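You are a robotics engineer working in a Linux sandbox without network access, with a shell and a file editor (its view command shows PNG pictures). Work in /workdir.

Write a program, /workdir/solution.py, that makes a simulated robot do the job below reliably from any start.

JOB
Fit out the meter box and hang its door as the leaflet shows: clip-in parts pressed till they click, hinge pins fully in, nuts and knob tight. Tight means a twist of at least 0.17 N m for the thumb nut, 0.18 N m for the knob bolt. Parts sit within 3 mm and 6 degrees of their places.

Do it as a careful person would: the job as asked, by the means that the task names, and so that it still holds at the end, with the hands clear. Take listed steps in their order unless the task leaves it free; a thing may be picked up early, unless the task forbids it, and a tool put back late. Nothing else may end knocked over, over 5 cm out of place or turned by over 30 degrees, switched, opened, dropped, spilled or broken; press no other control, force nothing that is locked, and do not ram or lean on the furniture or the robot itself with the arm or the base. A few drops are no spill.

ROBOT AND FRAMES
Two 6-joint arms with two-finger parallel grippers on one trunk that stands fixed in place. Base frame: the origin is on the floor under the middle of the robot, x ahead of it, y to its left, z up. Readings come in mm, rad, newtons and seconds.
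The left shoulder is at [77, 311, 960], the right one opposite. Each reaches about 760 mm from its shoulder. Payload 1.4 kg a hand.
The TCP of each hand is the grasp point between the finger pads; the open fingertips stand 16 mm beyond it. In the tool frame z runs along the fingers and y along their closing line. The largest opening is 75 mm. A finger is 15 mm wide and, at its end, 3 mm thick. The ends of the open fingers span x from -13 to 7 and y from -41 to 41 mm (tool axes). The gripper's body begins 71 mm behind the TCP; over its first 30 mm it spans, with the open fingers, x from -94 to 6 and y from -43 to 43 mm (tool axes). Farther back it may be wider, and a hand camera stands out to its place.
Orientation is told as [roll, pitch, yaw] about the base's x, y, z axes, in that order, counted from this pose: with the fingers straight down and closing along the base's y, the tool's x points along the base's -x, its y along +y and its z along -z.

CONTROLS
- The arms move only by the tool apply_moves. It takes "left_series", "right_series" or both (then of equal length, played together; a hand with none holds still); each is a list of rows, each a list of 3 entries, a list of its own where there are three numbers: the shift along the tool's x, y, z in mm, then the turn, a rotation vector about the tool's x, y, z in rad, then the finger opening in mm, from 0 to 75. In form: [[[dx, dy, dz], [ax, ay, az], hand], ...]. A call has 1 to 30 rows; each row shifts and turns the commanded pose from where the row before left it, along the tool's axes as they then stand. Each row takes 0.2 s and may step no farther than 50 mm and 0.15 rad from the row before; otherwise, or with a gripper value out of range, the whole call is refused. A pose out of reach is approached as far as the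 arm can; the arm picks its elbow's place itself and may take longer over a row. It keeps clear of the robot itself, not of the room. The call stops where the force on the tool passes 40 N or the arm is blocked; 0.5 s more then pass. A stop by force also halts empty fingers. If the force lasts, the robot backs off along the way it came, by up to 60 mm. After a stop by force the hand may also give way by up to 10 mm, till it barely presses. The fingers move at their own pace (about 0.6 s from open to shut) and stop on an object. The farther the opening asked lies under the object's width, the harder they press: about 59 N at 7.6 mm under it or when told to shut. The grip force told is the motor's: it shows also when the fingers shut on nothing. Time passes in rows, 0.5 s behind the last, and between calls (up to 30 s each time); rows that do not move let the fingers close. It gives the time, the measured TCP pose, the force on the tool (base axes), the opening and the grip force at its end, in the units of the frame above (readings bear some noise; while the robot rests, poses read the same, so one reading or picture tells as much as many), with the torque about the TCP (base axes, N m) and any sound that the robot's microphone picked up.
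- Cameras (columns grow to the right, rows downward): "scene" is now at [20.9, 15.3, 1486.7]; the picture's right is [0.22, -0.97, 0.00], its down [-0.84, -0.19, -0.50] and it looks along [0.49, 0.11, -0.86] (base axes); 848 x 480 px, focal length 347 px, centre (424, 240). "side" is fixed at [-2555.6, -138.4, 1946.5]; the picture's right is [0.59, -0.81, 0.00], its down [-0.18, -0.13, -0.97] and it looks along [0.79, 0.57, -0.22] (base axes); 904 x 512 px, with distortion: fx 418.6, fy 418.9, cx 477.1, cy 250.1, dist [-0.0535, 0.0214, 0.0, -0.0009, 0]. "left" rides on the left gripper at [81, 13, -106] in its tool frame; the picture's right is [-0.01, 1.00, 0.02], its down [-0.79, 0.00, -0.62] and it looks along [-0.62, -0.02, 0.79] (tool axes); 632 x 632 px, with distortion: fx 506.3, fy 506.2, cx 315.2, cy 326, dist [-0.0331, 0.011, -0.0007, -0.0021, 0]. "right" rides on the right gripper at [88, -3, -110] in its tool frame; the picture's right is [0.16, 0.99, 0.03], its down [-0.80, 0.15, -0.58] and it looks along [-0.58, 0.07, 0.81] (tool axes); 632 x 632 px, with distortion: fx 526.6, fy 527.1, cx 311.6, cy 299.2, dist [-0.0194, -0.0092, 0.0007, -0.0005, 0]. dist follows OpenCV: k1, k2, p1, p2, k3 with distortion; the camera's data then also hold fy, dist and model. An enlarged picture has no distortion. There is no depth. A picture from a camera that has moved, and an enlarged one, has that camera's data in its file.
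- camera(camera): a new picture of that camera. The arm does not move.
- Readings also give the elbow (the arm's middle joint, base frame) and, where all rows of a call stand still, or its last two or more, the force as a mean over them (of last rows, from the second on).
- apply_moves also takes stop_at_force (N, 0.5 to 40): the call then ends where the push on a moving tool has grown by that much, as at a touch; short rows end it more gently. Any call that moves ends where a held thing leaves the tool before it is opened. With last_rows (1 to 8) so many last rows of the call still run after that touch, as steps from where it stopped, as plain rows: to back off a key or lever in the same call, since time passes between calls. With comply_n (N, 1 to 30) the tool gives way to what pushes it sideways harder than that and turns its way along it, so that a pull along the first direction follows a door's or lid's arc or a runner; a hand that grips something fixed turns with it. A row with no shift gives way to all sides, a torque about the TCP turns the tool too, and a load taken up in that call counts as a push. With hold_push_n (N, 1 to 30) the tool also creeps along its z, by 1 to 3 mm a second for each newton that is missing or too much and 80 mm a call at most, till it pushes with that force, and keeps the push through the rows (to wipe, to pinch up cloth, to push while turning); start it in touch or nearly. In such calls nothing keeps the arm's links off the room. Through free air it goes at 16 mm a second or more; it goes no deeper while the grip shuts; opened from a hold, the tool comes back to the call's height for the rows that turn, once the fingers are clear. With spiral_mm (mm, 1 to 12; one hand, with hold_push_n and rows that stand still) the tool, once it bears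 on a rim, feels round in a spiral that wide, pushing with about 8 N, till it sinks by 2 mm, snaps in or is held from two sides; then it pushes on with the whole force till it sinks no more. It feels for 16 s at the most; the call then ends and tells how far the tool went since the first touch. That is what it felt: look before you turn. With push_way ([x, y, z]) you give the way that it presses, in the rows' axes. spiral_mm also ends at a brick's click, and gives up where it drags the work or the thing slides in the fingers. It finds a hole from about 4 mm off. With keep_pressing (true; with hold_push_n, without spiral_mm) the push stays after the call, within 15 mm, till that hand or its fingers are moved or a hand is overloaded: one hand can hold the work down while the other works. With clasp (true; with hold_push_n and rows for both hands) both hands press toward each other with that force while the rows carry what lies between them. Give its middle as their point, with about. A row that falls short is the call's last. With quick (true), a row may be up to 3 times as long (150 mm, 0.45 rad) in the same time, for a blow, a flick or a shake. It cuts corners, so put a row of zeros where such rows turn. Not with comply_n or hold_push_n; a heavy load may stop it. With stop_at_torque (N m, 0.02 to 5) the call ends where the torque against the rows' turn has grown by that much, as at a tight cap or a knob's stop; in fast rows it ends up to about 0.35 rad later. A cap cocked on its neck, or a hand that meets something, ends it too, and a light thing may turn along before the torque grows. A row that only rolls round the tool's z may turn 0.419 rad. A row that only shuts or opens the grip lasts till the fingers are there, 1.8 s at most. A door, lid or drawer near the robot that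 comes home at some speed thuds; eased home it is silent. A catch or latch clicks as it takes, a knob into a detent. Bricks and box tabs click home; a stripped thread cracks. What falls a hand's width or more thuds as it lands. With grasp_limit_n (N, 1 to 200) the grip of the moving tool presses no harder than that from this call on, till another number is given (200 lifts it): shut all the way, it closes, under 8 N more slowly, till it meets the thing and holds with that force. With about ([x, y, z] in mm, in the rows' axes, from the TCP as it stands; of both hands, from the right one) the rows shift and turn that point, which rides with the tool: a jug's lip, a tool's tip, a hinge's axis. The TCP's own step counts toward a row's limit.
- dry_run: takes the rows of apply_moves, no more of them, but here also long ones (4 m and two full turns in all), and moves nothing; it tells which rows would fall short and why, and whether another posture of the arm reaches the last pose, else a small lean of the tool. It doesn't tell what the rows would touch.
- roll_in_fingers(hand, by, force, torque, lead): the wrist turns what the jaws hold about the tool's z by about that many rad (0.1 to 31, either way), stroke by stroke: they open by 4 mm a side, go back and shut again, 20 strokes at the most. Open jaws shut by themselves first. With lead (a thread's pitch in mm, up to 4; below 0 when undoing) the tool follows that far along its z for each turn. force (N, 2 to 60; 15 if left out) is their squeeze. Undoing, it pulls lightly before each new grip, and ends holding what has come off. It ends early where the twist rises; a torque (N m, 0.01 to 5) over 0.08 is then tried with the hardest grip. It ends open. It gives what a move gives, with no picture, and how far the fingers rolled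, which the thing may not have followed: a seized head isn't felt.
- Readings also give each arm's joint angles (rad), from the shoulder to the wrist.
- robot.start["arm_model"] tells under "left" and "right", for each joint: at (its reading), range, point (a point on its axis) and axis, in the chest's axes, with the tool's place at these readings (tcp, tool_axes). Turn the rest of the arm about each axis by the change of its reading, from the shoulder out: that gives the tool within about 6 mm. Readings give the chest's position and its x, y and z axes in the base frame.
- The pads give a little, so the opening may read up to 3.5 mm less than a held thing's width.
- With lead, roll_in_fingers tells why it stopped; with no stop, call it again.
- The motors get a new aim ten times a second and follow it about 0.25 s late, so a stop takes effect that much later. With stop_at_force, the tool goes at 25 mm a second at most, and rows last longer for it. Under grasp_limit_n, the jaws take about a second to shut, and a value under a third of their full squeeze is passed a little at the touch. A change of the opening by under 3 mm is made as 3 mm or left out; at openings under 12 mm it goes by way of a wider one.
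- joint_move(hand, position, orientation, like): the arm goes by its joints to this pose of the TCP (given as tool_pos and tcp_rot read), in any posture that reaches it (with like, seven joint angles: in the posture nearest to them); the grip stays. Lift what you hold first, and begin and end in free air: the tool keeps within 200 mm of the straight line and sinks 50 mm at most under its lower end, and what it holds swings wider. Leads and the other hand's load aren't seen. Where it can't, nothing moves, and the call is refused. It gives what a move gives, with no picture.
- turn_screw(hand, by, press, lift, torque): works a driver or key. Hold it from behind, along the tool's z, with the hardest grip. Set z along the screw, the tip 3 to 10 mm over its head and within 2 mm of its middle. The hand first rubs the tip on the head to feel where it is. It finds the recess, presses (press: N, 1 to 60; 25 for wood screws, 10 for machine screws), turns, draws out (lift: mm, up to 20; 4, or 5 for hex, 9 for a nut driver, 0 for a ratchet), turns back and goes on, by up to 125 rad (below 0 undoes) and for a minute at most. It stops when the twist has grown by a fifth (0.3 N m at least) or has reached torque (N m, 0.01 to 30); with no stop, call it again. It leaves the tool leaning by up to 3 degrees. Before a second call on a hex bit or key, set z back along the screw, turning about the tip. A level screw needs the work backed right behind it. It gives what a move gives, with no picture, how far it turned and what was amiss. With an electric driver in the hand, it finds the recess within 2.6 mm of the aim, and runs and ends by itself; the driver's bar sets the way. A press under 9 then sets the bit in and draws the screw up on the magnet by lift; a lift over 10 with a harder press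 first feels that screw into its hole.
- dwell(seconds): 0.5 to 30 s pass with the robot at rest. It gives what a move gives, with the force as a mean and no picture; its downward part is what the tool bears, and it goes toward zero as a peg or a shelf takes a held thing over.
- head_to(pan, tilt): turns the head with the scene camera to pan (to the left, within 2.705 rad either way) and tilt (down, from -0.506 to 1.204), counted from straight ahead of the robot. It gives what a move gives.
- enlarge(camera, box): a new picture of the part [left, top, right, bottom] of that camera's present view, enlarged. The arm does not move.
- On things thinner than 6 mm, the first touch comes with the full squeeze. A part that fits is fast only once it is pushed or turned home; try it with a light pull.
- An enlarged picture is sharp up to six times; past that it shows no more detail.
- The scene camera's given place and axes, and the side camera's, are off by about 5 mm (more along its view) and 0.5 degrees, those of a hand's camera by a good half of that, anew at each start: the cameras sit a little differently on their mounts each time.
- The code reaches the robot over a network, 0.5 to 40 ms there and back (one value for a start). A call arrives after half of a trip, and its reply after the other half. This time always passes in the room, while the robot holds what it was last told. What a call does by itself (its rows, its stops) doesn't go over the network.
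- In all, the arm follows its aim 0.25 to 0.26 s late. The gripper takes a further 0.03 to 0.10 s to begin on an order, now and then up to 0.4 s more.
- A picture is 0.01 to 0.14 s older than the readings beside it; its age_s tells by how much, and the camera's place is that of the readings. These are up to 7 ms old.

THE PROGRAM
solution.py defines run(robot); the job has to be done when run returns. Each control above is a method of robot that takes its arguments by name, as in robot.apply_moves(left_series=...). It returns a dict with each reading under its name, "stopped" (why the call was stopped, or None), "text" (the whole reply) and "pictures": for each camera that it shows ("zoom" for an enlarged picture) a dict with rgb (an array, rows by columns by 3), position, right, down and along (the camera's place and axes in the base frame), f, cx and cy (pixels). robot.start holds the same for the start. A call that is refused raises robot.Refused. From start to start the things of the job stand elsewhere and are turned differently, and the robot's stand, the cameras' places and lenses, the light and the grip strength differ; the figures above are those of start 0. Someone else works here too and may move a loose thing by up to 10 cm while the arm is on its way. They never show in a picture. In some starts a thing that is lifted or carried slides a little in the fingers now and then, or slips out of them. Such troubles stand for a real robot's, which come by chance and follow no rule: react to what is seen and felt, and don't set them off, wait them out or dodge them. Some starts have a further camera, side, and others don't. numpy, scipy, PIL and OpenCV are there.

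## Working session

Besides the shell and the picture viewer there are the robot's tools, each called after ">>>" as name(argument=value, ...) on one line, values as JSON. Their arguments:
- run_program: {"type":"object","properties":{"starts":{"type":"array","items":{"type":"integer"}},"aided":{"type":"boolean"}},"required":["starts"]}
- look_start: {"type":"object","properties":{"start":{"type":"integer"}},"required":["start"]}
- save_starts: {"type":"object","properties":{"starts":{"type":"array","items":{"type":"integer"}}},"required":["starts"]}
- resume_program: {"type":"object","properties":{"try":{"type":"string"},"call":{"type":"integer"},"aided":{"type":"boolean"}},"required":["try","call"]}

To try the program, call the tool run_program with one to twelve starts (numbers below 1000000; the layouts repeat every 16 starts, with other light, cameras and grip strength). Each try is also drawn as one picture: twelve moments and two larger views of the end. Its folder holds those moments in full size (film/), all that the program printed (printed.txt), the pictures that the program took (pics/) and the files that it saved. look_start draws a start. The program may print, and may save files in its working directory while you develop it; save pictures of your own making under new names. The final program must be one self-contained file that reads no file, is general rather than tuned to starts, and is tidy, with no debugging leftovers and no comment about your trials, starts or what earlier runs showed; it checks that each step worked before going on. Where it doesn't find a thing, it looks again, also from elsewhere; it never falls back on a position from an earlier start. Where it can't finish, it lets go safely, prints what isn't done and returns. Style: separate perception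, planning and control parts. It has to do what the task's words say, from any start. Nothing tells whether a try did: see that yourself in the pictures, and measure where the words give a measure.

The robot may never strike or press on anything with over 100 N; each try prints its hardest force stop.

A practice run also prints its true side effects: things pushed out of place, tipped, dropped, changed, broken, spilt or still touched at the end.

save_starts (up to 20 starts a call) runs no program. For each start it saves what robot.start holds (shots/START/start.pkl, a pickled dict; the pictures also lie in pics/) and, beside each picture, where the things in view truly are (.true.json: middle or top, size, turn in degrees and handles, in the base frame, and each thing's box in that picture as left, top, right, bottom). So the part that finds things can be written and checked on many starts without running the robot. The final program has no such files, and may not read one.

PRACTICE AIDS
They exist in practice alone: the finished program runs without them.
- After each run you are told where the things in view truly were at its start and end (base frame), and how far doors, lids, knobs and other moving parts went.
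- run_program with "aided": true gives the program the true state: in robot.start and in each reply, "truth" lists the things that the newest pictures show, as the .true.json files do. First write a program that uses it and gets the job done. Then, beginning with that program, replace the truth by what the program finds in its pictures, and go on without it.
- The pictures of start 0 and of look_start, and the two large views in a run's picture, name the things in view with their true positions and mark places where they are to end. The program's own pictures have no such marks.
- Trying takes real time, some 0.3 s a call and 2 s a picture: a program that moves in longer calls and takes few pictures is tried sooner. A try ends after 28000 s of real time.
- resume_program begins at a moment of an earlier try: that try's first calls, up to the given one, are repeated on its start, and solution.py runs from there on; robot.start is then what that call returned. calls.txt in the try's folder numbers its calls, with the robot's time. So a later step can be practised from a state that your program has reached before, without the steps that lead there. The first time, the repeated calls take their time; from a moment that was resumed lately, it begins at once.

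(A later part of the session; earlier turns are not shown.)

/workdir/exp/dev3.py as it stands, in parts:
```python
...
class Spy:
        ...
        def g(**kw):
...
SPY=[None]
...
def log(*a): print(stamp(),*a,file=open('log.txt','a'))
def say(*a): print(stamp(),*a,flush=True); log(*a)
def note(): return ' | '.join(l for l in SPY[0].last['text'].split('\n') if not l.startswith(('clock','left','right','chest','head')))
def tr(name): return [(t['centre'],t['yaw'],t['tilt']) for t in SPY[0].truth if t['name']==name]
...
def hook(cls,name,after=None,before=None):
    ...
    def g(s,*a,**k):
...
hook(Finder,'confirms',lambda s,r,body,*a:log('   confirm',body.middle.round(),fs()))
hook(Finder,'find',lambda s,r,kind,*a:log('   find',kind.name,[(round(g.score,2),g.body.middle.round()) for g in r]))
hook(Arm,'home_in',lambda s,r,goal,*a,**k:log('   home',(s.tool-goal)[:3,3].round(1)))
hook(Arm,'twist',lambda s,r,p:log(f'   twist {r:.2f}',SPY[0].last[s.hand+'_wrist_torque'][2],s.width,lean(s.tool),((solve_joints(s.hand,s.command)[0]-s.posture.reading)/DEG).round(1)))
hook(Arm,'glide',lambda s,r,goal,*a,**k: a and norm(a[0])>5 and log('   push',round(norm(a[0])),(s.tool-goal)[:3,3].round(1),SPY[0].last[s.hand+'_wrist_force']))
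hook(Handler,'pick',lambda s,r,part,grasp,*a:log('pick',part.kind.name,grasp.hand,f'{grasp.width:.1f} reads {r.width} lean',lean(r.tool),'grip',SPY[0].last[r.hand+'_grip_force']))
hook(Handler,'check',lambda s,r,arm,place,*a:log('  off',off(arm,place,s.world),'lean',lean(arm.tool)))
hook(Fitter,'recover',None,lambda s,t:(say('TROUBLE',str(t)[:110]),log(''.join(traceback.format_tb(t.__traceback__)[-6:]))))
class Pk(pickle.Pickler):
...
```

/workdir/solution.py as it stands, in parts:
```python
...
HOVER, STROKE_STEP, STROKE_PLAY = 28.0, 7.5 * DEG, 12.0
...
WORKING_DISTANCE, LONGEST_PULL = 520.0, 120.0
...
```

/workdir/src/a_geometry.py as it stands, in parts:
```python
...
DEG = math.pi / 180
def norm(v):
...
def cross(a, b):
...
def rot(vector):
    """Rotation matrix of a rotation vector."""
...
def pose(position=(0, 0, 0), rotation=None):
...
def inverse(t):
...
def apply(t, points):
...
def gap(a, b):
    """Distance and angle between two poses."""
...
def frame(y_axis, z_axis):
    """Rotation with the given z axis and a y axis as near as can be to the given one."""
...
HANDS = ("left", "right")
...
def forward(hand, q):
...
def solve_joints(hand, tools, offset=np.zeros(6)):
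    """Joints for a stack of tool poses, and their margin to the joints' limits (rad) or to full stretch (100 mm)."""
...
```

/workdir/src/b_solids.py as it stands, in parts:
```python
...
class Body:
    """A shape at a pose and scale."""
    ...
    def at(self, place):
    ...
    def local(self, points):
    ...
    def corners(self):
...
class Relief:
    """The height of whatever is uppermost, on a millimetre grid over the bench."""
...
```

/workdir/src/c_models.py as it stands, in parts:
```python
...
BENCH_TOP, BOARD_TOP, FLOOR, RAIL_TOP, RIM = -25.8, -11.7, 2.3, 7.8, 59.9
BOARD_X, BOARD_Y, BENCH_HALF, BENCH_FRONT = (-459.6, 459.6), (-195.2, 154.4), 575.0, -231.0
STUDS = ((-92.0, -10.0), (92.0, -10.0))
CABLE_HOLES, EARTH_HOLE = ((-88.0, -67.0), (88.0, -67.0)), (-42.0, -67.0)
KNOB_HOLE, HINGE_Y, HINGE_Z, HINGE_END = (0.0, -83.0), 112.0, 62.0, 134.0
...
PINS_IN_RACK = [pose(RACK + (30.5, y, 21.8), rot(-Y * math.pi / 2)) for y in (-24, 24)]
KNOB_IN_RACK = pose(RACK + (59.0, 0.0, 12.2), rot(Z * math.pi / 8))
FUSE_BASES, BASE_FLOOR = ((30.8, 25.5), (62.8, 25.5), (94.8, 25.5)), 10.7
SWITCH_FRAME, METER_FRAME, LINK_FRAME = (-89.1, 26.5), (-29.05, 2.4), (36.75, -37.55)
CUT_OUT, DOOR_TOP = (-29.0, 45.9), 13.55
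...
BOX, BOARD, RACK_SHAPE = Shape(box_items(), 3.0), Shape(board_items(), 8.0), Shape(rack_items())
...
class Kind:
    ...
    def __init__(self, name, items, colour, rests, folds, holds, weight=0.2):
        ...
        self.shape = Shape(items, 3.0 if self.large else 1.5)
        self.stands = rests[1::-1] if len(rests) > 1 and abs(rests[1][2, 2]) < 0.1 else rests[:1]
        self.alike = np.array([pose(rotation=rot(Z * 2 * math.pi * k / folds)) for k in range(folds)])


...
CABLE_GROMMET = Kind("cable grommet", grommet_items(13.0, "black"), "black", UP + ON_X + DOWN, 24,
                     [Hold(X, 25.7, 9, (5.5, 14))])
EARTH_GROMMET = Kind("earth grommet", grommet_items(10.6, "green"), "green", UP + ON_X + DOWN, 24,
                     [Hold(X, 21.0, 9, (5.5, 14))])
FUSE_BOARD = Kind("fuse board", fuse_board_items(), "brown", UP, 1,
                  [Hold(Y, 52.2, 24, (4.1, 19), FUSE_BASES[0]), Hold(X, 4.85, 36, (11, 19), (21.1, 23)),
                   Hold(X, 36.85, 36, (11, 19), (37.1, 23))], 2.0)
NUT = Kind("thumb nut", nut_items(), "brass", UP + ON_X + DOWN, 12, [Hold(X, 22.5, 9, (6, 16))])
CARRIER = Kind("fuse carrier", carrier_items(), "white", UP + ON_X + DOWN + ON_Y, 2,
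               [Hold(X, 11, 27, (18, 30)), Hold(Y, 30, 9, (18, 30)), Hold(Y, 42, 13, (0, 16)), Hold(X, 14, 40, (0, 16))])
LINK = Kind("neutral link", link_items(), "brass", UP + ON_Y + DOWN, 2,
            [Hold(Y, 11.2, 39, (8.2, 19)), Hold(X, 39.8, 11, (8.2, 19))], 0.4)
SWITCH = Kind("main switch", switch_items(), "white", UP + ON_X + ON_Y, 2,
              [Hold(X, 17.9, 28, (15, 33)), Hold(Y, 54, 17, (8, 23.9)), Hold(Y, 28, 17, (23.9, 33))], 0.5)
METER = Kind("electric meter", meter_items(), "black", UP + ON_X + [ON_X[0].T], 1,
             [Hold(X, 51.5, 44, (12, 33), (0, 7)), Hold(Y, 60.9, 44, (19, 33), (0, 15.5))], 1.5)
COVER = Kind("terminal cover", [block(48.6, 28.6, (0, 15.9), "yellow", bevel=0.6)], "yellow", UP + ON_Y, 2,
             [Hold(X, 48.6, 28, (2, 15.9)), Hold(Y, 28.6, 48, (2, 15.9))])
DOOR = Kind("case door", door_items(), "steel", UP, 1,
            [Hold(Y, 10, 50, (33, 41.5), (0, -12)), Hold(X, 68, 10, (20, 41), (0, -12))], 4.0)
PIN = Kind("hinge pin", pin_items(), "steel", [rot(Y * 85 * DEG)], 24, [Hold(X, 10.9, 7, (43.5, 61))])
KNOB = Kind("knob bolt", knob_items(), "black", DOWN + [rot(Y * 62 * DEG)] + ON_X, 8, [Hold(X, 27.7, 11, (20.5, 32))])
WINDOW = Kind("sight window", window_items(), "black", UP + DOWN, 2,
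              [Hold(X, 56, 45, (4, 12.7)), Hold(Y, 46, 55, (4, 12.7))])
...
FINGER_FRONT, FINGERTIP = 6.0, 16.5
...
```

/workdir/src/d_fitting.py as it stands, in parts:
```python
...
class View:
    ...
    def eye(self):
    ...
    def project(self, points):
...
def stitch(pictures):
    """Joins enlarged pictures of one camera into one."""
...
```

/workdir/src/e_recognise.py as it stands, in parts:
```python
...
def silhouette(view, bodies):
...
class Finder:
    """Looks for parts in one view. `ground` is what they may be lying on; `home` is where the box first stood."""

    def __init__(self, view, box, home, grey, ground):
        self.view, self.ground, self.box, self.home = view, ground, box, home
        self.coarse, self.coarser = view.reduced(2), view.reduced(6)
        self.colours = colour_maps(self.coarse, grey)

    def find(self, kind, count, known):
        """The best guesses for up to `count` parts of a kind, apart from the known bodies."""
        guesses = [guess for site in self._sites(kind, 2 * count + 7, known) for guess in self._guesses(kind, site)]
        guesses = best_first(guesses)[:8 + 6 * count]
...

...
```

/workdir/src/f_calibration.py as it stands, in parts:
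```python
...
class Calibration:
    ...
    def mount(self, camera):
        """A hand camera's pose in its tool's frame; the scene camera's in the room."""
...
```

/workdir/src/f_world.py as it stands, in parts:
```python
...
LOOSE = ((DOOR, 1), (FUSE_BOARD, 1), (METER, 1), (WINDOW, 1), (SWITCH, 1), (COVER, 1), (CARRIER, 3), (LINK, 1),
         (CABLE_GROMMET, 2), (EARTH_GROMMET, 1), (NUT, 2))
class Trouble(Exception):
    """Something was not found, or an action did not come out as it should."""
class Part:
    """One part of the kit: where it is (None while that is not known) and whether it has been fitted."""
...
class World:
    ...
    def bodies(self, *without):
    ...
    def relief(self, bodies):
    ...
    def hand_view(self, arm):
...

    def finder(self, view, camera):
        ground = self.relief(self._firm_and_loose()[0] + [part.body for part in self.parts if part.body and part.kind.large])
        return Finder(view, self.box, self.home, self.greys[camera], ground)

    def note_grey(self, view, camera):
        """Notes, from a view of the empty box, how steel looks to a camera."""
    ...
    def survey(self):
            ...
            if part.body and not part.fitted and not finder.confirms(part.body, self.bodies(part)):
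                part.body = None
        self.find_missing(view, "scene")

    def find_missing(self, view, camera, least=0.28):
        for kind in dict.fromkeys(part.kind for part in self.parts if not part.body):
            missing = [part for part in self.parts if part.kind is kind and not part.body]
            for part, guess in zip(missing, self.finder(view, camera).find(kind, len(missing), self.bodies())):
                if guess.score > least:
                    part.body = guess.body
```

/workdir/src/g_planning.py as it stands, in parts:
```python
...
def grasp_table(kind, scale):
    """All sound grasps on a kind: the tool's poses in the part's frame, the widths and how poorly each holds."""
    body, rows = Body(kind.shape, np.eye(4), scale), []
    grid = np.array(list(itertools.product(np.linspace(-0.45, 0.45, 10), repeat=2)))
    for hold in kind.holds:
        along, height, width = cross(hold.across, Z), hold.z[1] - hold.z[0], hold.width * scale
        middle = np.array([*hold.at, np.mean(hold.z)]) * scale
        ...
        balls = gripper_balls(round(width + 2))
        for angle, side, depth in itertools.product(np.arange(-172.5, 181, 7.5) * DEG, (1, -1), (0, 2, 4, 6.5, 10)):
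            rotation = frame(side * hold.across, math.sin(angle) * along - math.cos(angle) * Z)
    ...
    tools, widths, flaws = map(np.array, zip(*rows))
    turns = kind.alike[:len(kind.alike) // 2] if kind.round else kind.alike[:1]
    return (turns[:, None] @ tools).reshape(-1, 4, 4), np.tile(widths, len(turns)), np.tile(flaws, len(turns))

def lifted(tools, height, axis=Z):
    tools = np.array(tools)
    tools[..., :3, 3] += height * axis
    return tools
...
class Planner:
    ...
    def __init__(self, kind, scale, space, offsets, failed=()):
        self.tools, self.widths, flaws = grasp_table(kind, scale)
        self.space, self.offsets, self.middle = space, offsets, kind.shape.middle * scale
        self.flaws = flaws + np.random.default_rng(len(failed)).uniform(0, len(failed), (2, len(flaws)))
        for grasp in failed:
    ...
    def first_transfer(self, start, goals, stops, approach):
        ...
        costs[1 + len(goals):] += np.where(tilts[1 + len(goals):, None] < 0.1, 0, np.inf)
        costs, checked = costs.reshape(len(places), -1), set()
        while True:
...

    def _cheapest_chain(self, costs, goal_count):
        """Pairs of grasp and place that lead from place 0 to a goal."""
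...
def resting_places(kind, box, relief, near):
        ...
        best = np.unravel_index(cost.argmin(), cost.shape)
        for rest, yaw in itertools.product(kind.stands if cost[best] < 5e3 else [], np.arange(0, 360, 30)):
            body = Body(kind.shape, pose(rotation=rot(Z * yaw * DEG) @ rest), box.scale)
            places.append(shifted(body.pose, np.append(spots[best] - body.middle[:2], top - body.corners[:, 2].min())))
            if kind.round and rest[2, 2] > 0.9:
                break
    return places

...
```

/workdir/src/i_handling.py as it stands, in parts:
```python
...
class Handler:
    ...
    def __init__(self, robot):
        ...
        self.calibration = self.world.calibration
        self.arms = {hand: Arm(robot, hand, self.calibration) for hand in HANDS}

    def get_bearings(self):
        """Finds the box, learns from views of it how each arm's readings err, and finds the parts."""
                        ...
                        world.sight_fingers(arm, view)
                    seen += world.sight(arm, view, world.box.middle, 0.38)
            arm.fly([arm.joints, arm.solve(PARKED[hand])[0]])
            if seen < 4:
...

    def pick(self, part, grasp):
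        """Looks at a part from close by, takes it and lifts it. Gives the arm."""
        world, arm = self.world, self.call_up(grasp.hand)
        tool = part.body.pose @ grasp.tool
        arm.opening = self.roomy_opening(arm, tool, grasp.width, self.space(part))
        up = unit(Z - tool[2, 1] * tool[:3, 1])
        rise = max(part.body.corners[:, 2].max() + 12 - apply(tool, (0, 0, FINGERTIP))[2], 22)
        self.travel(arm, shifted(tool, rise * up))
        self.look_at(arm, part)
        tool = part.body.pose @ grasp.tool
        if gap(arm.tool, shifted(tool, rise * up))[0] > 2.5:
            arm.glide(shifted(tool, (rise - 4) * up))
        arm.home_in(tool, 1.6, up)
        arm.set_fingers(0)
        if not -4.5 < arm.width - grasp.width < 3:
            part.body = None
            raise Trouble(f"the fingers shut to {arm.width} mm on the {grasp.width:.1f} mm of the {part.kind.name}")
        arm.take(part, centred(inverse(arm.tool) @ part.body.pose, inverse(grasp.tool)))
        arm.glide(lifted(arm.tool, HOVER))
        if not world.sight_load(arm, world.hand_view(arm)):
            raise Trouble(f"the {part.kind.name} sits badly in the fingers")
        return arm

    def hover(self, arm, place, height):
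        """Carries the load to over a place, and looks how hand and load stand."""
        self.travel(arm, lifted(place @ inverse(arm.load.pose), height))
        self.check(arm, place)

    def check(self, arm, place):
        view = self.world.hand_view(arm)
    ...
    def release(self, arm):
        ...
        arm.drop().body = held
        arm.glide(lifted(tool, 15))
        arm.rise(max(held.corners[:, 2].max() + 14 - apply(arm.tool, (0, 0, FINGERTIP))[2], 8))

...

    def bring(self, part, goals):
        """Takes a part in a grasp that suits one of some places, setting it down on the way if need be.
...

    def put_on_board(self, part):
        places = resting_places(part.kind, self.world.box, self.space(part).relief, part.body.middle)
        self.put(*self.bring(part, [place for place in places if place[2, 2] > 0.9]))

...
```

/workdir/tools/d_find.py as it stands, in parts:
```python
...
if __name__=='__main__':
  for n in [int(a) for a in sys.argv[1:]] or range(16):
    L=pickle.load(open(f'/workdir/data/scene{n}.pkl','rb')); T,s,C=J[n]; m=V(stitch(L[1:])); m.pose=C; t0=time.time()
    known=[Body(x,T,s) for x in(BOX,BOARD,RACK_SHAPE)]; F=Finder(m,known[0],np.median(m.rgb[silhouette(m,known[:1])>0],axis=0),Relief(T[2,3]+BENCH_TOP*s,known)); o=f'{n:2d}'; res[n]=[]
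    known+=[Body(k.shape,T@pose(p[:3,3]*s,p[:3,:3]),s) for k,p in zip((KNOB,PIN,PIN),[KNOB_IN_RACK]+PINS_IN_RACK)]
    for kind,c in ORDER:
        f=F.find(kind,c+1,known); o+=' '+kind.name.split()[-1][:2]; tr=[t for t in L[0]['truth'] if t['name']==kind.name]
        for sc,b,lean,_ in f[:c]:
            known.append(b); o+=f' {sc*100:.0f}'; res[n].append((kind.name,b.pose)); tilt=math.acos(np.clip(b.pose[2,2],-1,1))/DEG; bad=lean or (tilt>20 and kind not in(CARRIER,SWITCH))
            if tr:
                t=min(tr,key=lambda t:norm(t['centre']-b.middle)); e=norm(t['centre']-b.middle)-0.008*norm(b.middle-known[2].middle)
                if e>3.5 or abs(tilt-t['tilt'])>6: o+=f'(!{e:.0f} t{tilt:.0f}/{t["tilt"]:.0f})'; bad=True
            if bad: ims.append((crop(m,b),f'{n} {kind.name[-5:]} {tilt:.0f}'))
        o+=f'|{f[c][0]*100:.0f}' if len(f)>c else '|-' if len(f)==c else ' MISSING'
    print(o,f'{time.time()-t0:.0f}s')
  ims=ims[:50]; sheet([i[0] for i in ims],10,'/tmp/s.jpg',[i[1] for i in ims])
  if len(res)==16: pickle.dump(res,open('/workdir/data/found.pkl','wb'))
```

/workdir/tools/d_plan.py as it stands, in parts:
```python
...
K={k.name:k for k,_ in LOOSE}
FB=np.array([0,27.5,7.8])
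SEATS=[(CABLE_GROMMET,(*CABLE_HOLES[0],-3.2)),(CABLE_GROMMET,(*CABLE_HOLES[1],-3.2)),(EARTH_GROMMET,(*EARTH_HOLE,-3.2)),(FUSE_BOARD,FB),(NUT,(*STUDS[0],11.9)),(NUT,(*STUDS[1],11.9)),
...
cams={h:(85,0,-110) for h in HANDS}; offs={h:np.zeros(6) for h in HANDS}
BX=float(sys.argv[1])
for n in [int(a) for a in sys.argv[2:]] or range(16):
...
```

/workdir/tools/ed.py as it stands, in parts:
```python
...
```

```bash
cd /workdir/tools; python3 - <<'E'
from ed import *
f='src/f_world.py'
cut(f,'    def finder(self, view, camera):','    def note_grey','''    def finder(self, view, camera):
        return Finder(view, self.box, self.home, self.greys[camera])

''')
cut(f,'        self.find_missing(view, "scene")',None,'''        self.find_missing(finder)

    def find_missing(self, finder, least=0.28):
        for kind in dict.fromkeys(part.kind for part in self.parts if not part.body):
            missing = [part for part in self.parts if part.kind is kind and not part.body]
            ground = self.relief(self.bodies(*(part for part in self.parts if not (part.fitted or part.kind.large))))
            for part, guess in zip(missing, finder.find(kind, len(missing), self.bodies(), ground)):
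                if guess.score > least:
                    part.body = guess.body
''')
f='src/e_recognise.py'
sub(f,'''    """Looks for parts in one view. `ground` is what they may be lying on; `home` is where the box first stood."""

    def __init__(self, view, box, home, grey, ground):
        self.view, self.ground, self.box, self.home = view, ground, box, home
''','''    """Looks for parts in one view; `home` is where the box first stood on the bench."""

    def __init__(self, view, box, home, grey):
        self.view, self.box, self.home, self.ground = view, box, home, None
''')
sub(f,'''    def find(self, kind, count, known):
        """The best guesses for up to `count` parts of a kind, apart from the known bodies."""
''','''    def find(self, kind, count, known, ground):
        """The best guesses for up to `count` parts of a kind that lie on a relief, apart from the known bodies."""
        self.ground = ground
''')
f='src/i_handling.py'
sub(f,'''        self.arms = {hand: Arm(robot, hand, self.calibration) for hand in HANDS}
''','''        self.arms = {hand: Arm(robot, hand, self.calibration) for hand in HANDS}
        self.latest_pick = None
''')
sub(f,'''                    seen += world.sight(arm, view, world.box.middle, 0.38)
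''','''                    if world.sight(arm, view, world.box.middle, 0.38):
                        world.note_grey(view, hand)
                        seen += 1
''')
cut(f,'    def pick(self, part, grasp):','    def check(self','''    def pick(self, part, grasp):
        """Looks at a part from close by, takes it and lifts it. Gives the arm."""
        world, arm, self.latest_pick = self.world, self.call_up(grasp.hand), (part, grasp)
        tool = part.body.pose @ grasp.tool
        arm.opening, up = self.roomy_opening(arm, tool, grasp.width, self.space(part)), way_out(tool)
        rise = max(part.body.corners[:, 2].max() + 12 - apply(tool, (0, 0, FINGERTIP))[2], 22)
        self.travel(arm, lifted(tool, rise, up))
        self.look_at(arm, part)
        tool = part.body.pose @ grasp.tool
        if gap(arm.tool, lifted(tool, rise, up))[0] > 2.5:
            arm.glide(lifted(tool, rise - 4, up))
        arm.home_in(tool, 1.6, up)
        arm.set_fingers(0)
        if not -4.5 < arm.width - grasp.width < 3:
            raise Trouble(f"the fingers shut to {arm.width} mm on the {grasp.width:.1f} mm of the {part.kind.name}")
        arm.take(part, centred(inverse(arm.tool) @ part.body.pose, inverse(grasp.tool)))
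        arm.glide(lifted(arm.tool, HOVER))
        if not world.sight_load(arm, world.hand_view(arm)):
            raise Trouble(f"the {part.kind.name} sits badly in the fingers")
        return arm

    def hover(self, arm, place, height, axis=Z):
        """Carries the load to over a place, and looks how hand and load stand."""
        self.travel(arm, lifted(place @ inverse(arm.load.pose), height, axis))
        self.check(arm, place)

''')
sub(f,'''        arm.glide(lifted(tool, 15))
        arm.rise(max''','''        arm.glide(lifted(tool, 15, way_out(tool)))
        arm.rise(max''')
sub(f,'''            part.body = None
            raise Trouble(f"the {part.kind.name} is no longer where it was")
''','''            part.body = None
            self.world.find_missing(self.world.finder(view, arm.hand), 0.4)
            raise Trouble(f"the {part.kind.name} is no longer where it was")

    def search(self):
        """Looks with the hands, into the box and over both ends of the board, for parts that the head doesn't see."""
        world = self.world
        for hand, side in (("left", 0), ("left", -1), ("right", 0), ("right", 1)):
            spot = world.box.at(world.box.place(pose((300 * side, -70, 0))))
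            for joints in viewing_postures(hand, self.calibration.mount(hand), spot, 4):
                if not all(part.body for part in world.parts):
                    arm = self.call_up(hand)
                    self.travel(arm, forward(hand, joints))
                    view = world.hand_view(arm)
                    world.sight(arm, view, spot.middle)
                    world.find_missing(world.finder(view, hand), 0.4)
''')
cut(f,'    def bring(self, part, goals):','    def put_on_board','''    def bring(self, part, goals, approach=HOVER * Z):
        """Takes a part in a grasp that suits one of some places, setting it down on the way if need be.

        The places are in the box's frame. Gives the arm and the place that it suits, in the room.
        """
        for _ in range(5):
            box = self.world.box
            planner = Planner(part.kind, box.scale, self.space(part), self.offsets, part.failed_grasps)
            transfer = planner.first_transfer(part.body.pose, box.pose @ goals, self.stops(part, part.body.middle), approach)
            if not transfer:
                break
            arm = self.pick(part, transfer.grasp)
            place = self.world.box.pose @ inverse(box.pose) @ transfer.place
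            if transfer.final:
                return arm, place
            self.put(arm, place)
        raise Trouble(f"no grasp takes the {part.kind.name} to its place")

    def strays(self):
        """The small parts that are off the board, or about to fall from its edge."""
        box = self.world.box

        def astray(body):
            x, y, _ = box.local(body.middle)
            return box.local(body.corners)[:, 2].min() < BOARD_TOP - 4 or y < BOARD_Y[0] + 12 or abs(x) > BOARD_X[1] - 8

        return [part for part in self.world.parts if part.body and not part.kind.large and astray(part.body)]

''')
sub(f,'''self.put(*self.bring(part, [place for place in places if place[2, 2] > 0.9]))''',
'''upright = [place for place in places if place[2, 2] > 0.9]
        self.put(*self.bring(part, inverse(self.world.box.pose) @ (upright or places)))''')
E
cat > ../src/j_job.py <<'E'


# ======================================================================================
# Control, part 3: fitting the parts, in the leaflet's order.
# ======================================================================================

Step = collections.namedtuple("Step", "kind seat entry fastening turn", defaults=[np.eye(3)])
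PANEL = np.array([0, 27.5, RAIL_TOP])
STEPS = (  # `entry` is the height over its seat at which a part that is off centre is stopped.
    *(Step(CABLE_GROMMET, (*at, -3.2), 5.5, "clip") for at in CABLE_HOLES),
    Step(EARTH_GROMMET, (*EARTH_HOLE, -3.2), 5.5, "clip"),
    Step(FUSE_BOARD, PANEL, 14.2, "rest"),
    *(Step(NUT, (*at, RAIL_TOP + 4.1), 11.0, "thread") for at in STUDS),
    *(Step(CARRIER, PANEL + (*at, BASE_FLOOR), 8.3, "clip") for at in FUSE_BASES),
    Step(LINK, PANEL + (*LINK_FRAME, 4.1), 5.0, "clip"),
    Step(SWITCH, PANEL + (*SWITCH_FRAME, 4.1), 5.0, "clip"),
    Step(METER, PANEL + (*METER_FRAME, 4.1), 5.0, "clip"),
    Step(COVER, PANEL + (*METER_FRAME, 4.1) + (0, -31.45, 7.9), 10.3, "clip"),
    Step(DOOR, (0, 0, 49.0), 11.0, "rest"),
    *(Step(PIN, (side * (HINGE_END - 43.5), HINGE_Y, HINGE_Z), 43.5, "pin", rot(side * Y * math.pi / 2)) for side in (-1, 1)),
    Step(KNOB, (*KNOB_HOLE, 48.5), 14.0, "thread"),
    Step(WINDOW, (*CUT_OUT, 58.5), 4.0, "clip"))
PITCH, SNUG, TIGHT = 1.0, 0.14, 0.24


class Fitter(Handler):
    def persist(self, action, *arguments):
        """Carries out an action; after trouble, frees the hands, looks the bench over and tries again."""
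        trouble = None
        for _ in range(8):
            try:
                if trouble:
                    self.recover(trouble)
                return action(*arguments)
            except (Trouble, self.robot.Refused) as error:
                trouble = error
        raise trouble

    def recover(self, trouble):
        if self.latest_pick:
            (part, grasp), self.latest_pick = self.latest_pick, None
            part.failed_grasps.append(grasp)
        for arm in self.arms.values():
            self.get_clear(arm)
        self.world.track_jig(6.0)
        self.world.survey()
        self.search()

    def draw_near(self):
        """Gathers the parts on the board and draws it to where the arms reach well into the box."""
        for part in self.strays():
            self.put_on_board(part)
        self.park()
        self.slide_jig(-np.clip(self.world.home.pose[0, 3] - WORKING_DISTANCE, 0, LONGEST_PULL))

    def fit(self, step):
        """Brings a part to its seat and presses it in, or sets it on its thread. Gives the part and the seat."""
        box, axis = self.world.box, self.world.box.pose[:3, :3] @ step.turn[:, 2]
        seat, entry = pose(np.multiply(step.seat, box.scale), step.turn), step.entry * box.scale
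        parts = [part for part in self.world.parts if part.kind is step.kind and part.body and not part.fitted]
        if not parts:
            raise Trouble(f"no {step.kind.name} is to be seen")
        part = min(parts, key=lambda part: norm(part.body.middle - box.world(step.seat)))
        arm, place = self.bring(part, seat @ step.kind.alike, (entry + 18) * axis)
        self.enter(arm, place, entry)
        if step.fastening == "clip":
            self.clip_in(arm, place)
        elif step.fastening == "thread":
            height = self.misfit(arm, place)[0]
            self.release(arm)
            part.body = part.body.at(lifted(place, height))
        else:
            self.bed_down(arm, place)
        part.fitted = True
        return part, place

    def misfit(self, arm, place):
        """Looks how far the load still stands out of its seat, at its worst corner, and how far it is aside."""
        self.check(arm, place)
        shifts = arm.held.corners - arm.load.at(place).corners
        return (shifts @ place[:3, 2]).max(), norm(cross((arm.held.pose - place)[:3, 3], place[:3, 2]))

    def enter(self, arm, place, entry):
        """Offers the load to its seat with a light push, again and again, till it is past the rim."""
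        axis, mouth = place[:3, 2], lifted(place, entry, place[:3, 2])
        if self.space().blindness(arm.hand, lifted([mouth @ inverse(arm.load.pose)], 10), mouth[:3, 3] + 10 * Z)[0] > 0.5:
            self.hover(arm, lifted(mouth, 18, axis), 27)
        self.hover(arm, mouth, 18, axis)
        for _ in range(12):
            arm.glide(lifted(mouth @ inverse(arm.load.pose), 7, axis))
            self.check(arm, place)
            tool = mouth @ inverse(arm.load.pose)
            path = arm.line(tool, speed=12)
            arm.follow(path + arm.line(lifted(tool, -min(entry / 2, 6), axis), -3 * axis, place[:3, 3], start=path[-1]))
            height, aside = self.misfit(arm, place)
            if height < entry - min(0.3 * entry, 3) and aside < 4 or "snap" in arm.sounds:
                return
        raise Trouble(f"the {arm.part.kind.name} does not enter its seat")

    def press(self, arm, tool, axis, point, forces):
        """Presses harder and harder, till something is heard to snap in. Tells whether it did."""
        for force in forces:
            if "snap" not in arm.sounds:
                arm.glide(tool, -force * axis, point)
        arm.glide(tool)
        return "snap" in arm.sounds

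    def clip_in(self, arm, place):
        """Presses the load till it clicks: first as it is held, then with the fingertips on its top."""
        part, tool, axis = arm.part, place @ inverse(arm.load.pose), place[:3, 2]
        opening = arm.width - 10 if arm.width > 27 else 0
        clicked = self.press(arm, tool, axis, place[:3, 3], (10, 16, 22))
        self.release(arm)
        part.body = part.body.at(place)
        if not clicked:
            tool, point = pressing_pose(part.body, tool, opening)
            arm.set_fingers(opening)
            arm.home_in(lifted(tool, 4, axis), 2.0, axis)
            arm.glide(lifted(tool, 1, axis), -3 * axis, point)
            clicked = self.press(arm, tool, axis, point, (12, 18, 24, 29, 33, 36))
            arm.glide(lifted(tool, 14, axis))
        if not clicked:
            raise Trouble(f"the {part.kind.name} does not click")

    def bed_down(self, arm, place):
        """Pushes a part that only rests or slides in its seat all the way in, and lets go of it."""
        part, axis = arm.part, place[:3, 2]
        for force in (3, 7, 12):
            arm.glide(place @ inverse(arm.load.pose), -(arm.weight + force) * axis, place[:3, 3], speed=20)
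            if self.misfit(arm, place)[0] < 2.5:
                arm.glide(place @ inverse(arm.load.pose), -arm.weight * Z, place[:3, 3])
                self.release(arm)
                part.body = part.body.at(place)
                return
        raise Trouble(f"the {part.kind.name} does not go right in")

    def tighten(self, part, place):
        """Screws a nut or bolt down, stroke by stroke, till it is tight."""
        world, axis = self.world, place[:3, 3]
        plan = turning_stroke(part.kind, world.box.scale, place, self.space(part), self.offsets)
        if not plan:
            raise Trouble(f"no hand can turn the {part.kind.name}")
        arm, stroke, width = self.call_up(plan[0]), plan[1], plan[2]
        arm.opening, twists = width + STROKE_PLAY, [0.0]
        self.travel(arm, lifted(stroke[0], part.body.pose[2, 3] - axis[2] + 22))
        world.sight(arm, world.hand_view(arm), axis)
        height, index = part.body.pose[2, 3] - axis[2], 0
        while sum(twist > TIGHT for twist in twists[-6:]) < 3:
            tools = lifted(stroke, max(height, 0))
            if height < -4 * PITCH:
                raise Trouble(f"the {part.kind.name} does not come tight")
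            if index == len(stroke) - 1:
                arm.set_fingers(width + STROKE_PLAY)
                arm.follow(arm.arc(tools[-1], axis, index * STROKE_STEP))
                index = 0
                world.sight(arm, world.hand_view(arm), axis)
            elif twists[-1] > TIGHT:
                arm.set_fingers(width + STROKE_PLAY)
            if arm.opening:
                arm.home_in(tools[index], 1.8)
                arm.set_fingers(0)
                if not -4.5 < arm.width - width < 3:
                    raise Trouble(f"the fingers missed the {part.kind.name}")
            steps = min(2 if max(twists[-3:]) > SNUG else 6, len(stroke) - 1 - index)
            arm.follow(arm.arc(tools[index], axis, -steps * STROKE_STEP, -1.5 * Z))
            index, height = index + steps, height - PITCH * steps * STROKE_STEP / (2 * math.pi)
            part.body = part.body.at(lifted(place, max(height, 0)))
            twists.append(arm.twist)
        arm.set_fingers(width + STROKE_PLAY)
        arm.glide(lifted(tools[index], 15))
        arm.rise(12)
        view = world.hand_view(arm)
        world.sight(arm, view, axis)
        if world.sight_depth(view, part) and part.body.pose[2, 3] > axis[2] + 2:
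            raise Trouble(f"the {part.kind.name} is stuck short of its seat")
        part.body = part.body.at(place)
E
python3 - <<'E'
from ed import *
f='exp/dev3.py'
sub(f,"""hook(Arm,'twist',lambda s,r,p:log(f'   twist {r:.2f}',SPY[0].last[s.hand+'_wrist_torque'][2],s.width,lean(s.tool),((solve_joints(s.hand,s.command)[0]-s.posture.reading)/DEG).round(1)))""",
"""ARC=[0]
hook(Arm,'arc',lambda s,r,t,a,ang,*x:ARC.__setitem__(0,ang))
hook(Arm,'follow',lambda s,r,p:(ARC[0]<0 and log(f'   twist {s.twist:.2f} by {ARC[0]/DEG:.0f}',s.width,lean(s.tool),((solve_joints(s.hand,s.command)[0]-s.posture.reading)/DEG).round(1)),ARC.__setitem__(0,0)))
hook(Fitter,'misfit',lambda s,r,*a:log('  misfit',np.round(r,1)))""")
sub(f,"('clock','left','right','chest','head')","('clock','left','right','chest','head','stops so far')")
sub(f,"traceback.format_tb(t.__traceback__)[-6:]","[f'{x.name}:{x.lineno} ' for x in traceback.extract_tb(t.__traceback__) if x.name!='g']")
sub(f,"[(round(g.score,2),","[(round(float(g.score),2),")
sub(f,"'grip',SPY[0].last[r.hand+'_grip_force'])","'grip',SPY[0].last[r.hand+'_grip_force'],'tip',apply(inverse(r.load.pose),(0,0,FINGERTIP)).round(1),'plan',apply(grasp.tool,(0,0,FINGERTIP)).round(1))")
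f='tools/d_find.py'
sub(f,"F=Finder(m,known[0],np.median(m.rgb[silhouette(m,known[:1])>0],axis=0),Relief(T[2,3]+BENCH_TOP*s,known))","F=Finder(m,known[0],known[0],np.median(m.rgb[tuple(m.project(known[0].world(np.random.default_rng(0).uniform(BOX.low, BOX.high, (400, 3))))[:,::-1].astype(int).T)],axis=0))")
sub(f,"F.find(kind,c+1,known)","F.find(kind,c+1,known,Relief(T[2,3]+BENCH_TOP*s,known[:3]+[b for b in known[3:] if b.radius>90]))")
f='tools/d_plan.py'
cut(f,'FB=np.array','cams=','')
cut(f,'BX=float',None,'''for n in [int(a) for a in sys.argv[1:]] or range(16):
    T,s,_=J[n]; home=Body(BOX,T,s); M=pose(-T[:3,1]*np.clip(T[0,3]-WORKING_DISTANCE,0,LONGEST_PULL)); T=M@T; box=Body(BOX,T,s); jig=[Body(x,T,s) for x in(BOX,BOARD,RACK_SHAPE)]
    parts=[Part(K[k],Body(K[k].shape,M@p,s)) for k,p in Fd[n]]+[Part(k,Body(k.shape,box.place(p),s)) for k,p in zip((KNOB,PIN,PIN),[KNOB_IN_RACK]+PINS_IN_RACK)]; o=f'{n:2d} x{T[0,3]:4.0f} y{T[1,3]:4.0f}'; t0=time.time()
    for st in STEPS:
        kind=st.kind; seat=box.place(pose(st.seat,st.turn))
        p=min((p for p in parts if p.kind is kind and not p.fitted),key=lambda p:norm(p.body.middle-seat[:3,3])); goals=[seat@a for a in kind.alike]; o+=' '+kind.name.split()[-1][:2]+':'
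        rel=Relief(box.world((0,0,BENCH_TOP))[2],jig+[q.body for q in parts if q is not p]); sp=Space(rel,home,cams); P=Planner(kind,s,sp,offs)
        for i in range(5):
            t=P.first_transfer(p.body.pose,goals,wide_resting_places(kind,box,home,rel) if kind.large else resting_places(kind,box,rel,p.body.middle),(st.entry*s+18)*seat[:3,2])
            if not t: o+='X'; break
            lean=lambda pl:math.acos(-(pl@t.grasp.tool)[2,2].clip(-1,1))/DEG
            o+=f'{t.grasp.hand[0].upper()}{lean(p.body.pose):.0f}>{lean(t.place):.0f}'; p.body=p.body.at(t.place)
            if t.final: break
        p.body=p.body.at(seat); p.fitted=True
        if st.fastening=='thread':
            r=turning_stroke(kind,s,seat,sp,offs); o+=f'({r[0][0]}{len(r[1])*7.5-7.5:.0f}@{math.acos(-r[1][0][2,2].clip(-1,1))/DEG:.0f})' if r else '(X)'
    print(o,f'{time.time()-t0:.0f}s',flush=True)
''')
E
head -12 calib.py; export OMP_NUM_THREADS=1; (python d_plan.py 0 1 2 3 4 5 6 7 > /tmp/p1.txt 2>&1 &  python d_plan.py 8 9 10 11 12 13 14 15 > /tmp/p2.txt 2>&1; wait); cat /tmp/p1.txt /tmp/p2.txt
```

```text
"""dev bundle adjustment of shape parameters + per-view poses"""
import sys,pickle,re; sys.path[:0]=['/workdir/src','/workdir/tools']
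G={}
import glob
for f in sorted(glob.glob('/workdir/src/*.py')): exec(compile(open(f).read(),f,'exec'),G)
globals().update({k:v for k,v in G.items() if not k.startswith('__')})
from sheet import sheet
np.set_printoptions(precision=2,suppress=True,linewidth=200)
class V(View):
    def __init__(s,p): View.__init__(s,p); s.p=p; s.mask=None
def finger_masks(L):
    M={}
 0 x 470 y  73 gr:L7>8 gr:L0>0 gr:L0>0 bo:R30>30 nu:L23>23(l135@0) nu:R7>8(r150@8) ca:R38>53 ca:R0>0R30>60 ca:R49>38R23>23 li:R22>23 sw:R0>0R45>45L8>8 me:R0>0L30>30 co:R30>30 do:L8>8 pi:L38>40 pi:X bo:L0>0(l180@0) wi:L8>8 14s
 1 x 471 y -67 gr:L0>0 gr:R0>0 gr:L0>0 bo:R23>23 nu:L7>8(l142@8) nu:R7>8(r142@0) ca:L45>45R15>15 ca:R0>0R38>52 ca:R0>0L45>45R15>15 li:R0>0 sw:R30>30 me:R15>15 co:R22>23 do:L30>30 pi:L45>69 pi:X bo:L8>8(r180@0) wi:R22>23 14s
 2 x 470 y 100 gr:L29>15 gr:R37>52L0>0 gr:L7>8 bo:R15>15L15>15 nu:L15>15(l128@0) nu:L2>0(l150@15) ca:R38>38 ca:R30>60 ca:R7>8R52>38R30>30 li:R23>23 sw:R52>38L38>38 me:L23>23 co:R37>38 do:L0>0 pi:L30>33 pi:X bo:L0>0(l180@0) wi:L7>8 14s
 3 x 502 y 134 gr:L0>0 gr:L0>0 gr:L0>0 bo:R22>23L0>0 nu:L7>8(l120@0) nu:L15>15(l90@8) ca:R22>23R38>52 ca:R30>60 ca:R0>0R45>45R38>38 li:L0>0 sw:R15>15L30>30 me:L15>15 co:L22>23 do:L23>23 pi:L33>41 pi:L8>75 bo:L0>0(l180@0) wi:L8>8 9s
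 4 x 485 y -26 gr:L34>8 gr:R37>52R0>0 gr:L0>0 bo:R23>23 nu:L0>0(l142@8) nu:R8>8(r135@0) ca:R23>68 ca:R23>23 ca:R32>0R45>45R15>15 li:R0>0 sw:R7>8L45>45L23>23 me:R23>23 co:R23>23 do:L30>30 pi:L8>60 pi:X bo:L8>8(r180@0) wi:L30>30 15s
 5 x 471 y  99 gr:L0>0 gr:L0>0 gr:L33>15 bo:R23>23L15>15 nu:L0>0(l135@0) nu:L33>23(r135@15) ca:L45>45L23>23 ca:L30>30 ca:R30>30 li:R22>23 sw:R0>0L23>23 me:R0>0L30>30 co:R38>38 do:L8>8 pi:L30>30 pi:X bo:L0>0(l180@0) wi:L18>8 12s
 6 x 508 y  47 gr:L0>0 gr:R0>0 gr:L0>0 bo:R23>23L30>30 nu:L38>52(l105@0) nu:R15>15(r82@15) ca:R0>0R30>60 ca:R0>0R30>60 ca:R59>38R30>30 li:R23>23 sw:R45>45R0>0L38>38 me:L30>30 co:R30>30 do:L23>23 pi:L38>47 pi:X bo:L0>0(l180@0) wi:L22>23 14s
 7 x 470 y  -5 gr:L0>0 gr:R0>0 gr:L0>0 bo:R23>23 nu:L15>15(l135@0) nu:R8>8(r142@0) ca:R45>45R23>23 ca:R0>0R38>52 ca:R14>45R15>15 li:R0>0 sw:R45>45R38>38 me:R30>30 co:R17>8R30>30 do:L22>23 pi:L30>33 pi:X bo:L0>0(l180@0) wi:L18>8 9s
 8 x 470 y 130 gr:L0>0 gr:L0>0 gr:L33>15 bo:R0>0L0>0 nu:L1>0(l120@0) nu:L0>0(l82@0) ca:L15>15 ca:L15>15 ca:R45>45R30>30 li:L23>23 sw:R36>52L30>30 me:L15>15 co:L30>30 do:L15>15 pi:L15>21 pi:L8>60 bo:L0>0(l180@0) wi:L0>0 12s
 9 x 470 y 140 gr:L0>0 gr:L0>0 gr:L0>0 bo:R30>30L8>8 nu:L8>8(l128@0) nu:X(l82@0) ca:R45>45L15>15 ca:R30>60 ca:R0>0R45>45R30>30 li:R30>30 sw:R0>0R52>38L23>23 me:L0>0 co:R0>0L30>30 do:L0>0 pi:L40>47 pi:L15>76 bo:L0>0(l180@0) wi:L7>8 17s
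10 x 514 y  70 gr:L0>0 gr:L30>30 gr:X bo:R0>0L23>23 nu:L30>30R38>52(l135@0) nu:R22>23(l90@23) ca:R15>15L45>45L30>30 ca:R38>38 ca:R33>52R30>30 li:R30>30 sw:R30>30L15>15 me:R0>0L38>38 co:R38>38 do:L22>23 pi:L38>40 pi:X bo:L0>0(l180@0) wi:L8>8 14s
11 x 471 y 158 gr:L0>0L38>52L8>8 gr:L0>0 gr:L0>0 bo:R37>38L8>8 nu:L8>8(l128@0) nu:L0>0(l165@15) ca:L15>15 ca:R32>60 ca:R45>45R38>38 li:R33>38 sw:R0>0R38>52L30>30 me:L15>15 co:R0>0L23>23 do:L0>0 pi:L30>33 pi:L15>76 bo:L0>0(l180@0) wi:L22>23 14s
12 x 470 y 172 gr:L0>0 gr:L0>0 gr:L0>0 bo:R37>38L8>8 nu:L10>8(l120@0) nu:L7>8(l82@0) ca:R30>60 ca:R0>0R30>60 ca:R0>0R45>45R38>38 li:L30>30 sw:R0>0R38>52L23>23 me:L15>15 co:R0>0L30>30 do:L0>0 pi:L40>40 pi:X bo:L0>0(l180@0) wi:L0>0 15s
13 x 492 y 150 gr:L15>15 gr:L0>0 gr:L0>0 bo:R22>23L0>0 nu:L7>8(l120@0) nu:R23>23(l90@8) ca:R45>45L15>15 ca:R0>0R38>53 ca:R0>0R45>45R38>38 li:L30>30 sw:R45>45R0>0L23>23 me:L0>0 co:R0>0L23>23 do:L8>8 pi:L27>62 pi:L15>76 bo:L0>0(l180@0) wi:L0>0 15s
14 x 514 y -25 gr:L0>0 gr:R0>0 gr:L0>0 bo:R23>23 nu:L22>23(l142@15) nu:R30>30(r142@8) ca:R30>60 ca:R30>60 ca:R7>8R45>45R23>23 li:R15>15 sw:R37>52L30>30 me:R8>8R30>30 co:R30>30 do:L31>30 pi:L47>52 pi:X bo:L15>15(r180@8) wi:L30>30 13s
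15 x 470 y  70 gr:L0>0 gr:L0>0 gr:L0>0 bo:R30>30 nu:L8>8(l128@0) nu:R15>15(r150@8) ca:R23>23R30>60 ca:R30>60 ca:R0>0R0>0R52>38R23>23 li:R23>23 sw:R0>0R38>52L8>8 me:L37>38 co:R30>30 do:L8>8 pi:L8>60 pi:X bo:L0>0(l180@0) wi:L15>15 15s
```

```bash
cd /workdir/tools; python3 - <<'E'
from ed import *
f='src/g_planning.py'
sub(f,'''"""All sound grasps on a kind: the tool's poses in the part's frame, the widths and how poorly each holds."""
    body, rows = Body(kind.shape, np.eye(4), scale), []''','''"""All sound grasps on a kind: the tool's poses in the part's frame, the widths and how poorly each holds.

    The same list is repeated for each turn that leaves the part alike.
    """
    body, rows, sides = Body(kind.shape, np.eye(4), scale), [], (1,) if len(kind.alike) > 1 else (1, -1)''')
sub(f,'* DEG, (1, -1), (0, 2, 4, 6.5, 10))','* DEG, sides, (0, 2, 4, 6.5, 10))')
cut(f,'    turns = kind.alike[:len','\n\ndef lifted','''    return (kind.alike[:, None] @ tools).reshape(-1, 4, 4), *np.tile([widths, flaws], len(kind.alike))
''')
sub(f,'''        self.space, self.offsets, self.middle = space, offsets, kind.shape.middle * scale
''','''        self.space, self.offsets, self.middle, self.folds = space, offsets, kind.shape.middle * scale, len(kind.alike)
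''')
cut(f,'        costs, checked = costs.reshape(len(places), -1), set()','    def _cheapest_chain','''        by_turn, checked = costs.reshape(len(places), 2, self.folds, -1), set()
        while True:
            chain = self._cheapest_chain(by_turn.min(2).reshape(len(places), -1), len(goals))
            if not chain:
                return None
            fresh = {0, *(place for _, place in chain)} - checked
            if not fresh:
                number, index = divmod(chain[0][0], by_turn.shape[3])
                pick, put = self.tools[index::by_turn.shape[3]][by_turn[[0, chain[0][1]], number, :, index].argmin(1)]
                grasp = Grasp(HANDS[number], pick, self.widths[index])
                return Transfer(grasp, places[chain[0][1]] @ put @ inverse(pick), len(chain) == 1)
            for place in fresh:
                self._crowding_costs(places[place], costs[place], 5 if 0 < place <= len(goals) else 7)
            checked |= fresh

''')
sub(f,'''np.arange(0, 360, 30)):
            body =''','''np.arange(0, 360, 30)):
            if rest[2, 2] > 0.9 and yaw * len(kind.alike) >= 360:
                continue
            body =''')
sub(f,'''            if kind.round and rest[2, 2] > 0.9:
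                break
''','')
sub('src/c_models.py','self.stands = rests[1::-1] if','self.stands = rests[:2] if')
sub('src/j_job.py','self.bring(part, seat @ step.kind.alike,','self.bring(part, [seat],')
sub('tools/d_plan.py','goals=[seat@a for a in kind.alike]','goals=[seat]')
E
export OMP_NUM_THREADS=1; (python d_plan.py 0 1 2 3 4 5 6 7 > /tmp/p1.txt 2>&1 &  python d_plan.py 8 9 10 11 12 13 14 15 > /tmp/p2.txt 2>&1; wait); cat /tmp/p1.txt /tmp/p2.txt | sed 's/ ca:.* do:/ .. do:/'
```

```text
 0 x 470 y  73 gr:L7>8 gr:L0>0 gr:L0>0 bo:R30>30 nu:L23>23(l135@0) nu:R7>8(r150@8) .. do:L8>8 pi:L38>40 pi:L27>28R18>62 bo:L0>0(l180@0) wi:L8>8 10s
 1 x 471 y -67 gr:L0>0 gr:R0>0 gr:L0>0 bo:R23>23 nu:L7>8(l142@8) nu:R7>8(r142@0) .. do:L30>30 pi:L45>69 pi:L8>3R33>38 bo:L8>8(r180@0) wi:R22>23 10s
 2 x 470 y 100 gr:L29>15 gr:R37>52L0>0 gr:L7>8 bo:R15>15L15>15 nu:L15>15(l128@0) nu:L2>0(l150@15) .. do:L0>0 pi:L30>33 pi:L23>28R10>76 bo:L0>0(l180@0) wi:L7>8 10s
 3 x 502 y 134 gr:L0>0 gr:L0>0 gr:L0>0 bo:R22>23L0>0 nu:L7>8(l120@0) nu:L15>15(l90@8) .. do:L23>23 pi:L33>41 pi:L8>75 bo:L0>0(l180@0) wi:L8>8 6s
 4 x 485 y -26 gr:L34>8 gr:R52>38R0>0 gr:L0>0 bo:R23>23 nu:L0>0(l142@8) nu:R8>8(r135@0) .. do:L30>30 pi:L8>60 pi:L8>3R40>47 bo:L8>8(r180@0) wi:L30>30 10s
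 5 x 471 y  99 gr:L0>0 gr:L0>0 gr:L33>15 bo:R23>23L15>15 nu:L0>0(l135@0) nu:L33>23(r135@15) .. do:L8>8 pi:L30>30 pi:L30>35R2>75 bo:L0>0(l180@0) wi:L18>8 8s
 6 x 508 y  47 gr:L0>0 gr:R0>0 gr:L0>0 bo:R23>23L30>30 nu:L38>52(l105@0) nu:R15>15(r82@15) .. do:L23>23 pi:L38>47 pi:L30>35R10>76 bo:L0>0(l180@0) wi:L22>23 10s
 7 x 470 y  -5 gr:L0>0 gr:R0>0 gr:L0>0 bo:R23>23 nu:L15>15(l135@0) nu:R8>8(r142@0) .. do:L22>23 pi:L30>33 pi:L8>3L48>48R25>30 bo:L0>0(l180@0) wi:L18>8 7s
 8 x 470 y 130 gr:L0>0 gr:L0>0 gr:L33>15 bo:R0>0L0>0 nu:L1>0(l120@0) nu:L0>0(l82@0) .. do:L15>15 pi:L15>21 pi:L8>60 bo:L0>0(l180@0) wi:L0>0 8s
 9 x 470 y 140 gr:L0>0 gr:L0>0 gr:L0>0 bo:R30>30L8>8 nu:L8>8(l128@0) nu:X(l82@0) .. do:L0>0 pi:L40>47 pi:L15>76 bo:L0>0(l180@0) wi:L7>8 11s
10 x 514 y  70 gr:L0>0 gr:L30>30 gr:X bo:R0>0L23>23 nu:L30>30R38>52(l135@0) nu:R22>23(l90@23) .. do:L22>23 pi:L38>40 pi:L27>18R40>52 bo:L0>0(l180@0) wi:L8>8 10s
11 x 471 y 158 gr:L0>0L52>38L8>8 gr:L0>0 gr:L0>0 bo:R37>38L8>8 nu:L8>8(l128@0) nu:L0>0(l165@15) .. do:L0>0 pi:L30>33 pi:L15>76 bo:L0>0(l180@0) wi:L22>23 9s
12 x 470 y 172 gr:L0>0 gr:L0>0 gr:L0>0 bo:R37>38L8>8 nu:L10>8(l120@0) nu:L7>8(l82@0) .. do:L0>0 pi:L40>40 pi:L8>13R33>47 bo:L0>0(l180@0) wi:L0>0 10s
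13 x 492 y 150 gr:L15>15 gr:L0>0 gr:L0>0 bo:R22>23L0>0 nu:L7>8(l120@0) nu:R23>23(l90@8) .. do:L8>8 pi:L27>62 pi:L15>76 bo:L0>0(l180@0) wi:L0>0 10s
14 x 514 y -25 gr:L0>0 gr:R0>0 gr:L0>0 bo:R23>23 nu:L22>23(l142@15) nu:R30>30(r142@8) .. do:L31>30 pi:L47>52 pi:L21>10R25>33 bo:L15>15(r180@8) wi:L30>30 10s
15 x 470 y  70 gr:L0>0 gr:L0>0 gr:L0>0 bo:R30>30 nu:L8>8(l128@0) nu:R15>15(r150@8) .. do:L8>8 pi:L8>60 pi:L30>35R10>61 bo:L0>0(l180@0) wi:L15>15 11s
```

```bash
cd /workdir/tools; export OMP_NUM_THREADS=1; cat > /tmp/q.py <<'E'
import sys; sys.path.insert(0,'/workdir/tools')
from calib import *
from d_find import crop
J=pickle.load(open('/workdir/data/jigs2.pkl','rb')); Fd=pickle.load(open('/workdir/data/found.pkl','rb')); K={k.name:k for k,_ in LOOSE}; ims=[]
for n in range(16):
    T,s,C=J[n]; box=Body(BOX,T,s); L=pickle.load(open(f'/workdir/data/scene{n}.pkl','rb')); m=None
    for k,p in Fd[n]:
        b=Body(K[k].shape,p,s); tilt=math.acos(p[2,2].clip(-1,1))/DEG
        if tilt>8 and not (K[k] in(CARRIER,SWITCH) and abs(p[2,0])>.99):
            if m is None: m=V(stitch(L[1:])); m.pose=C
            print(n,k,box.local(b.middle).round(),f'tilt {tilt:.0f}',(T[:3,:3].T@p[:3,2]).round(2),[(t['tilt']) for t in L[0]['truth'] if t['name']==k and norm(t['centre']-b.middle)<20]); ims.append((crop(m,b),f'{n} {k[-5:]}'))
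sheet([i[0] for i in ims],8,'/tmp/s.jpg',[i[1] for i in ims])
E
python /tmp/q.py
```

```text
2 cable grommet [-145. -208.  -14.] tilt 43 [ 0.06 -0.68  0.73] [43]
2 cable grommet [ -90. -219.  -13.] tilt 90 [ 0.06 -1.    0.  ] [90]
4 fuse carrier [ 413. -204.   -9.] tilt 90 [ 1.   -0.02 -0.01] [90]
4 cable grommet [ -38. -208.  -14.] tilt 42 [ 0.01 -0.67  0.74] [44]
4 cable grommet [-208. -220.  -13.] tilt 90 [ 0.09 -1.    0.  ] [90]
5 sight window [-473. -151.   -9.] tilt 22 [-0.38  0.    0.93] []
5 earth grommet [ 268. -205.  -16.] tilt 47 [-0.02 -0.74  0.68] [46]
5 thumb nut [  -2. -210.  -15.] tilt 55 [ 0.07 -0.82  0.57] [55]
6 fuse carrier [ 470. -178.   -9.] tilt 90 [ 0.01 -1.    0.  ] [90]
6 thumb nut [ 190. -212.  -15.] tilt 90 [ 0.01 -1.   -0.  ] [90]
7 sight window [-181. -210.   -9.] tilt 25 [ 0.05 -0.42  0.91] []
7 terminal cover [ 431. -208.   -8.] tilt 25 [-0.01 -0.42  0.91] [25]
7 fuse carrier [ 480. -136.  -11.] tilt 59 [-0.55 -0.66  0.51] [61]
8 earth grommet [ 248. -205.  -16.] tilt 48 [ 0.02 -0.74  0.67] [48]
9 thumb nut [ 225. -237.  -18.] tilt 180 [ 0. -0. -1.] [180]
10 fuse carrier [ 453. -206.   -9.] tilt 80 [0.78 0.6  0.17] [79]
10 earth grommet [-269. -240.  -17.] tilt 180 [ 0. -0. -1.] [180]
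10 thumb nut [-106. -218.  -15.] tilt 90 [-0.01 -1.   -0.  ] [90]
11 neutral link [ 373. -181.    1.] tilt 70 [0.21 0.91 0.34] [0]
11 cable grommet [-253. -213.  -13.] tilt 90 [ 0.03 -1.    0.  ] [90]
```

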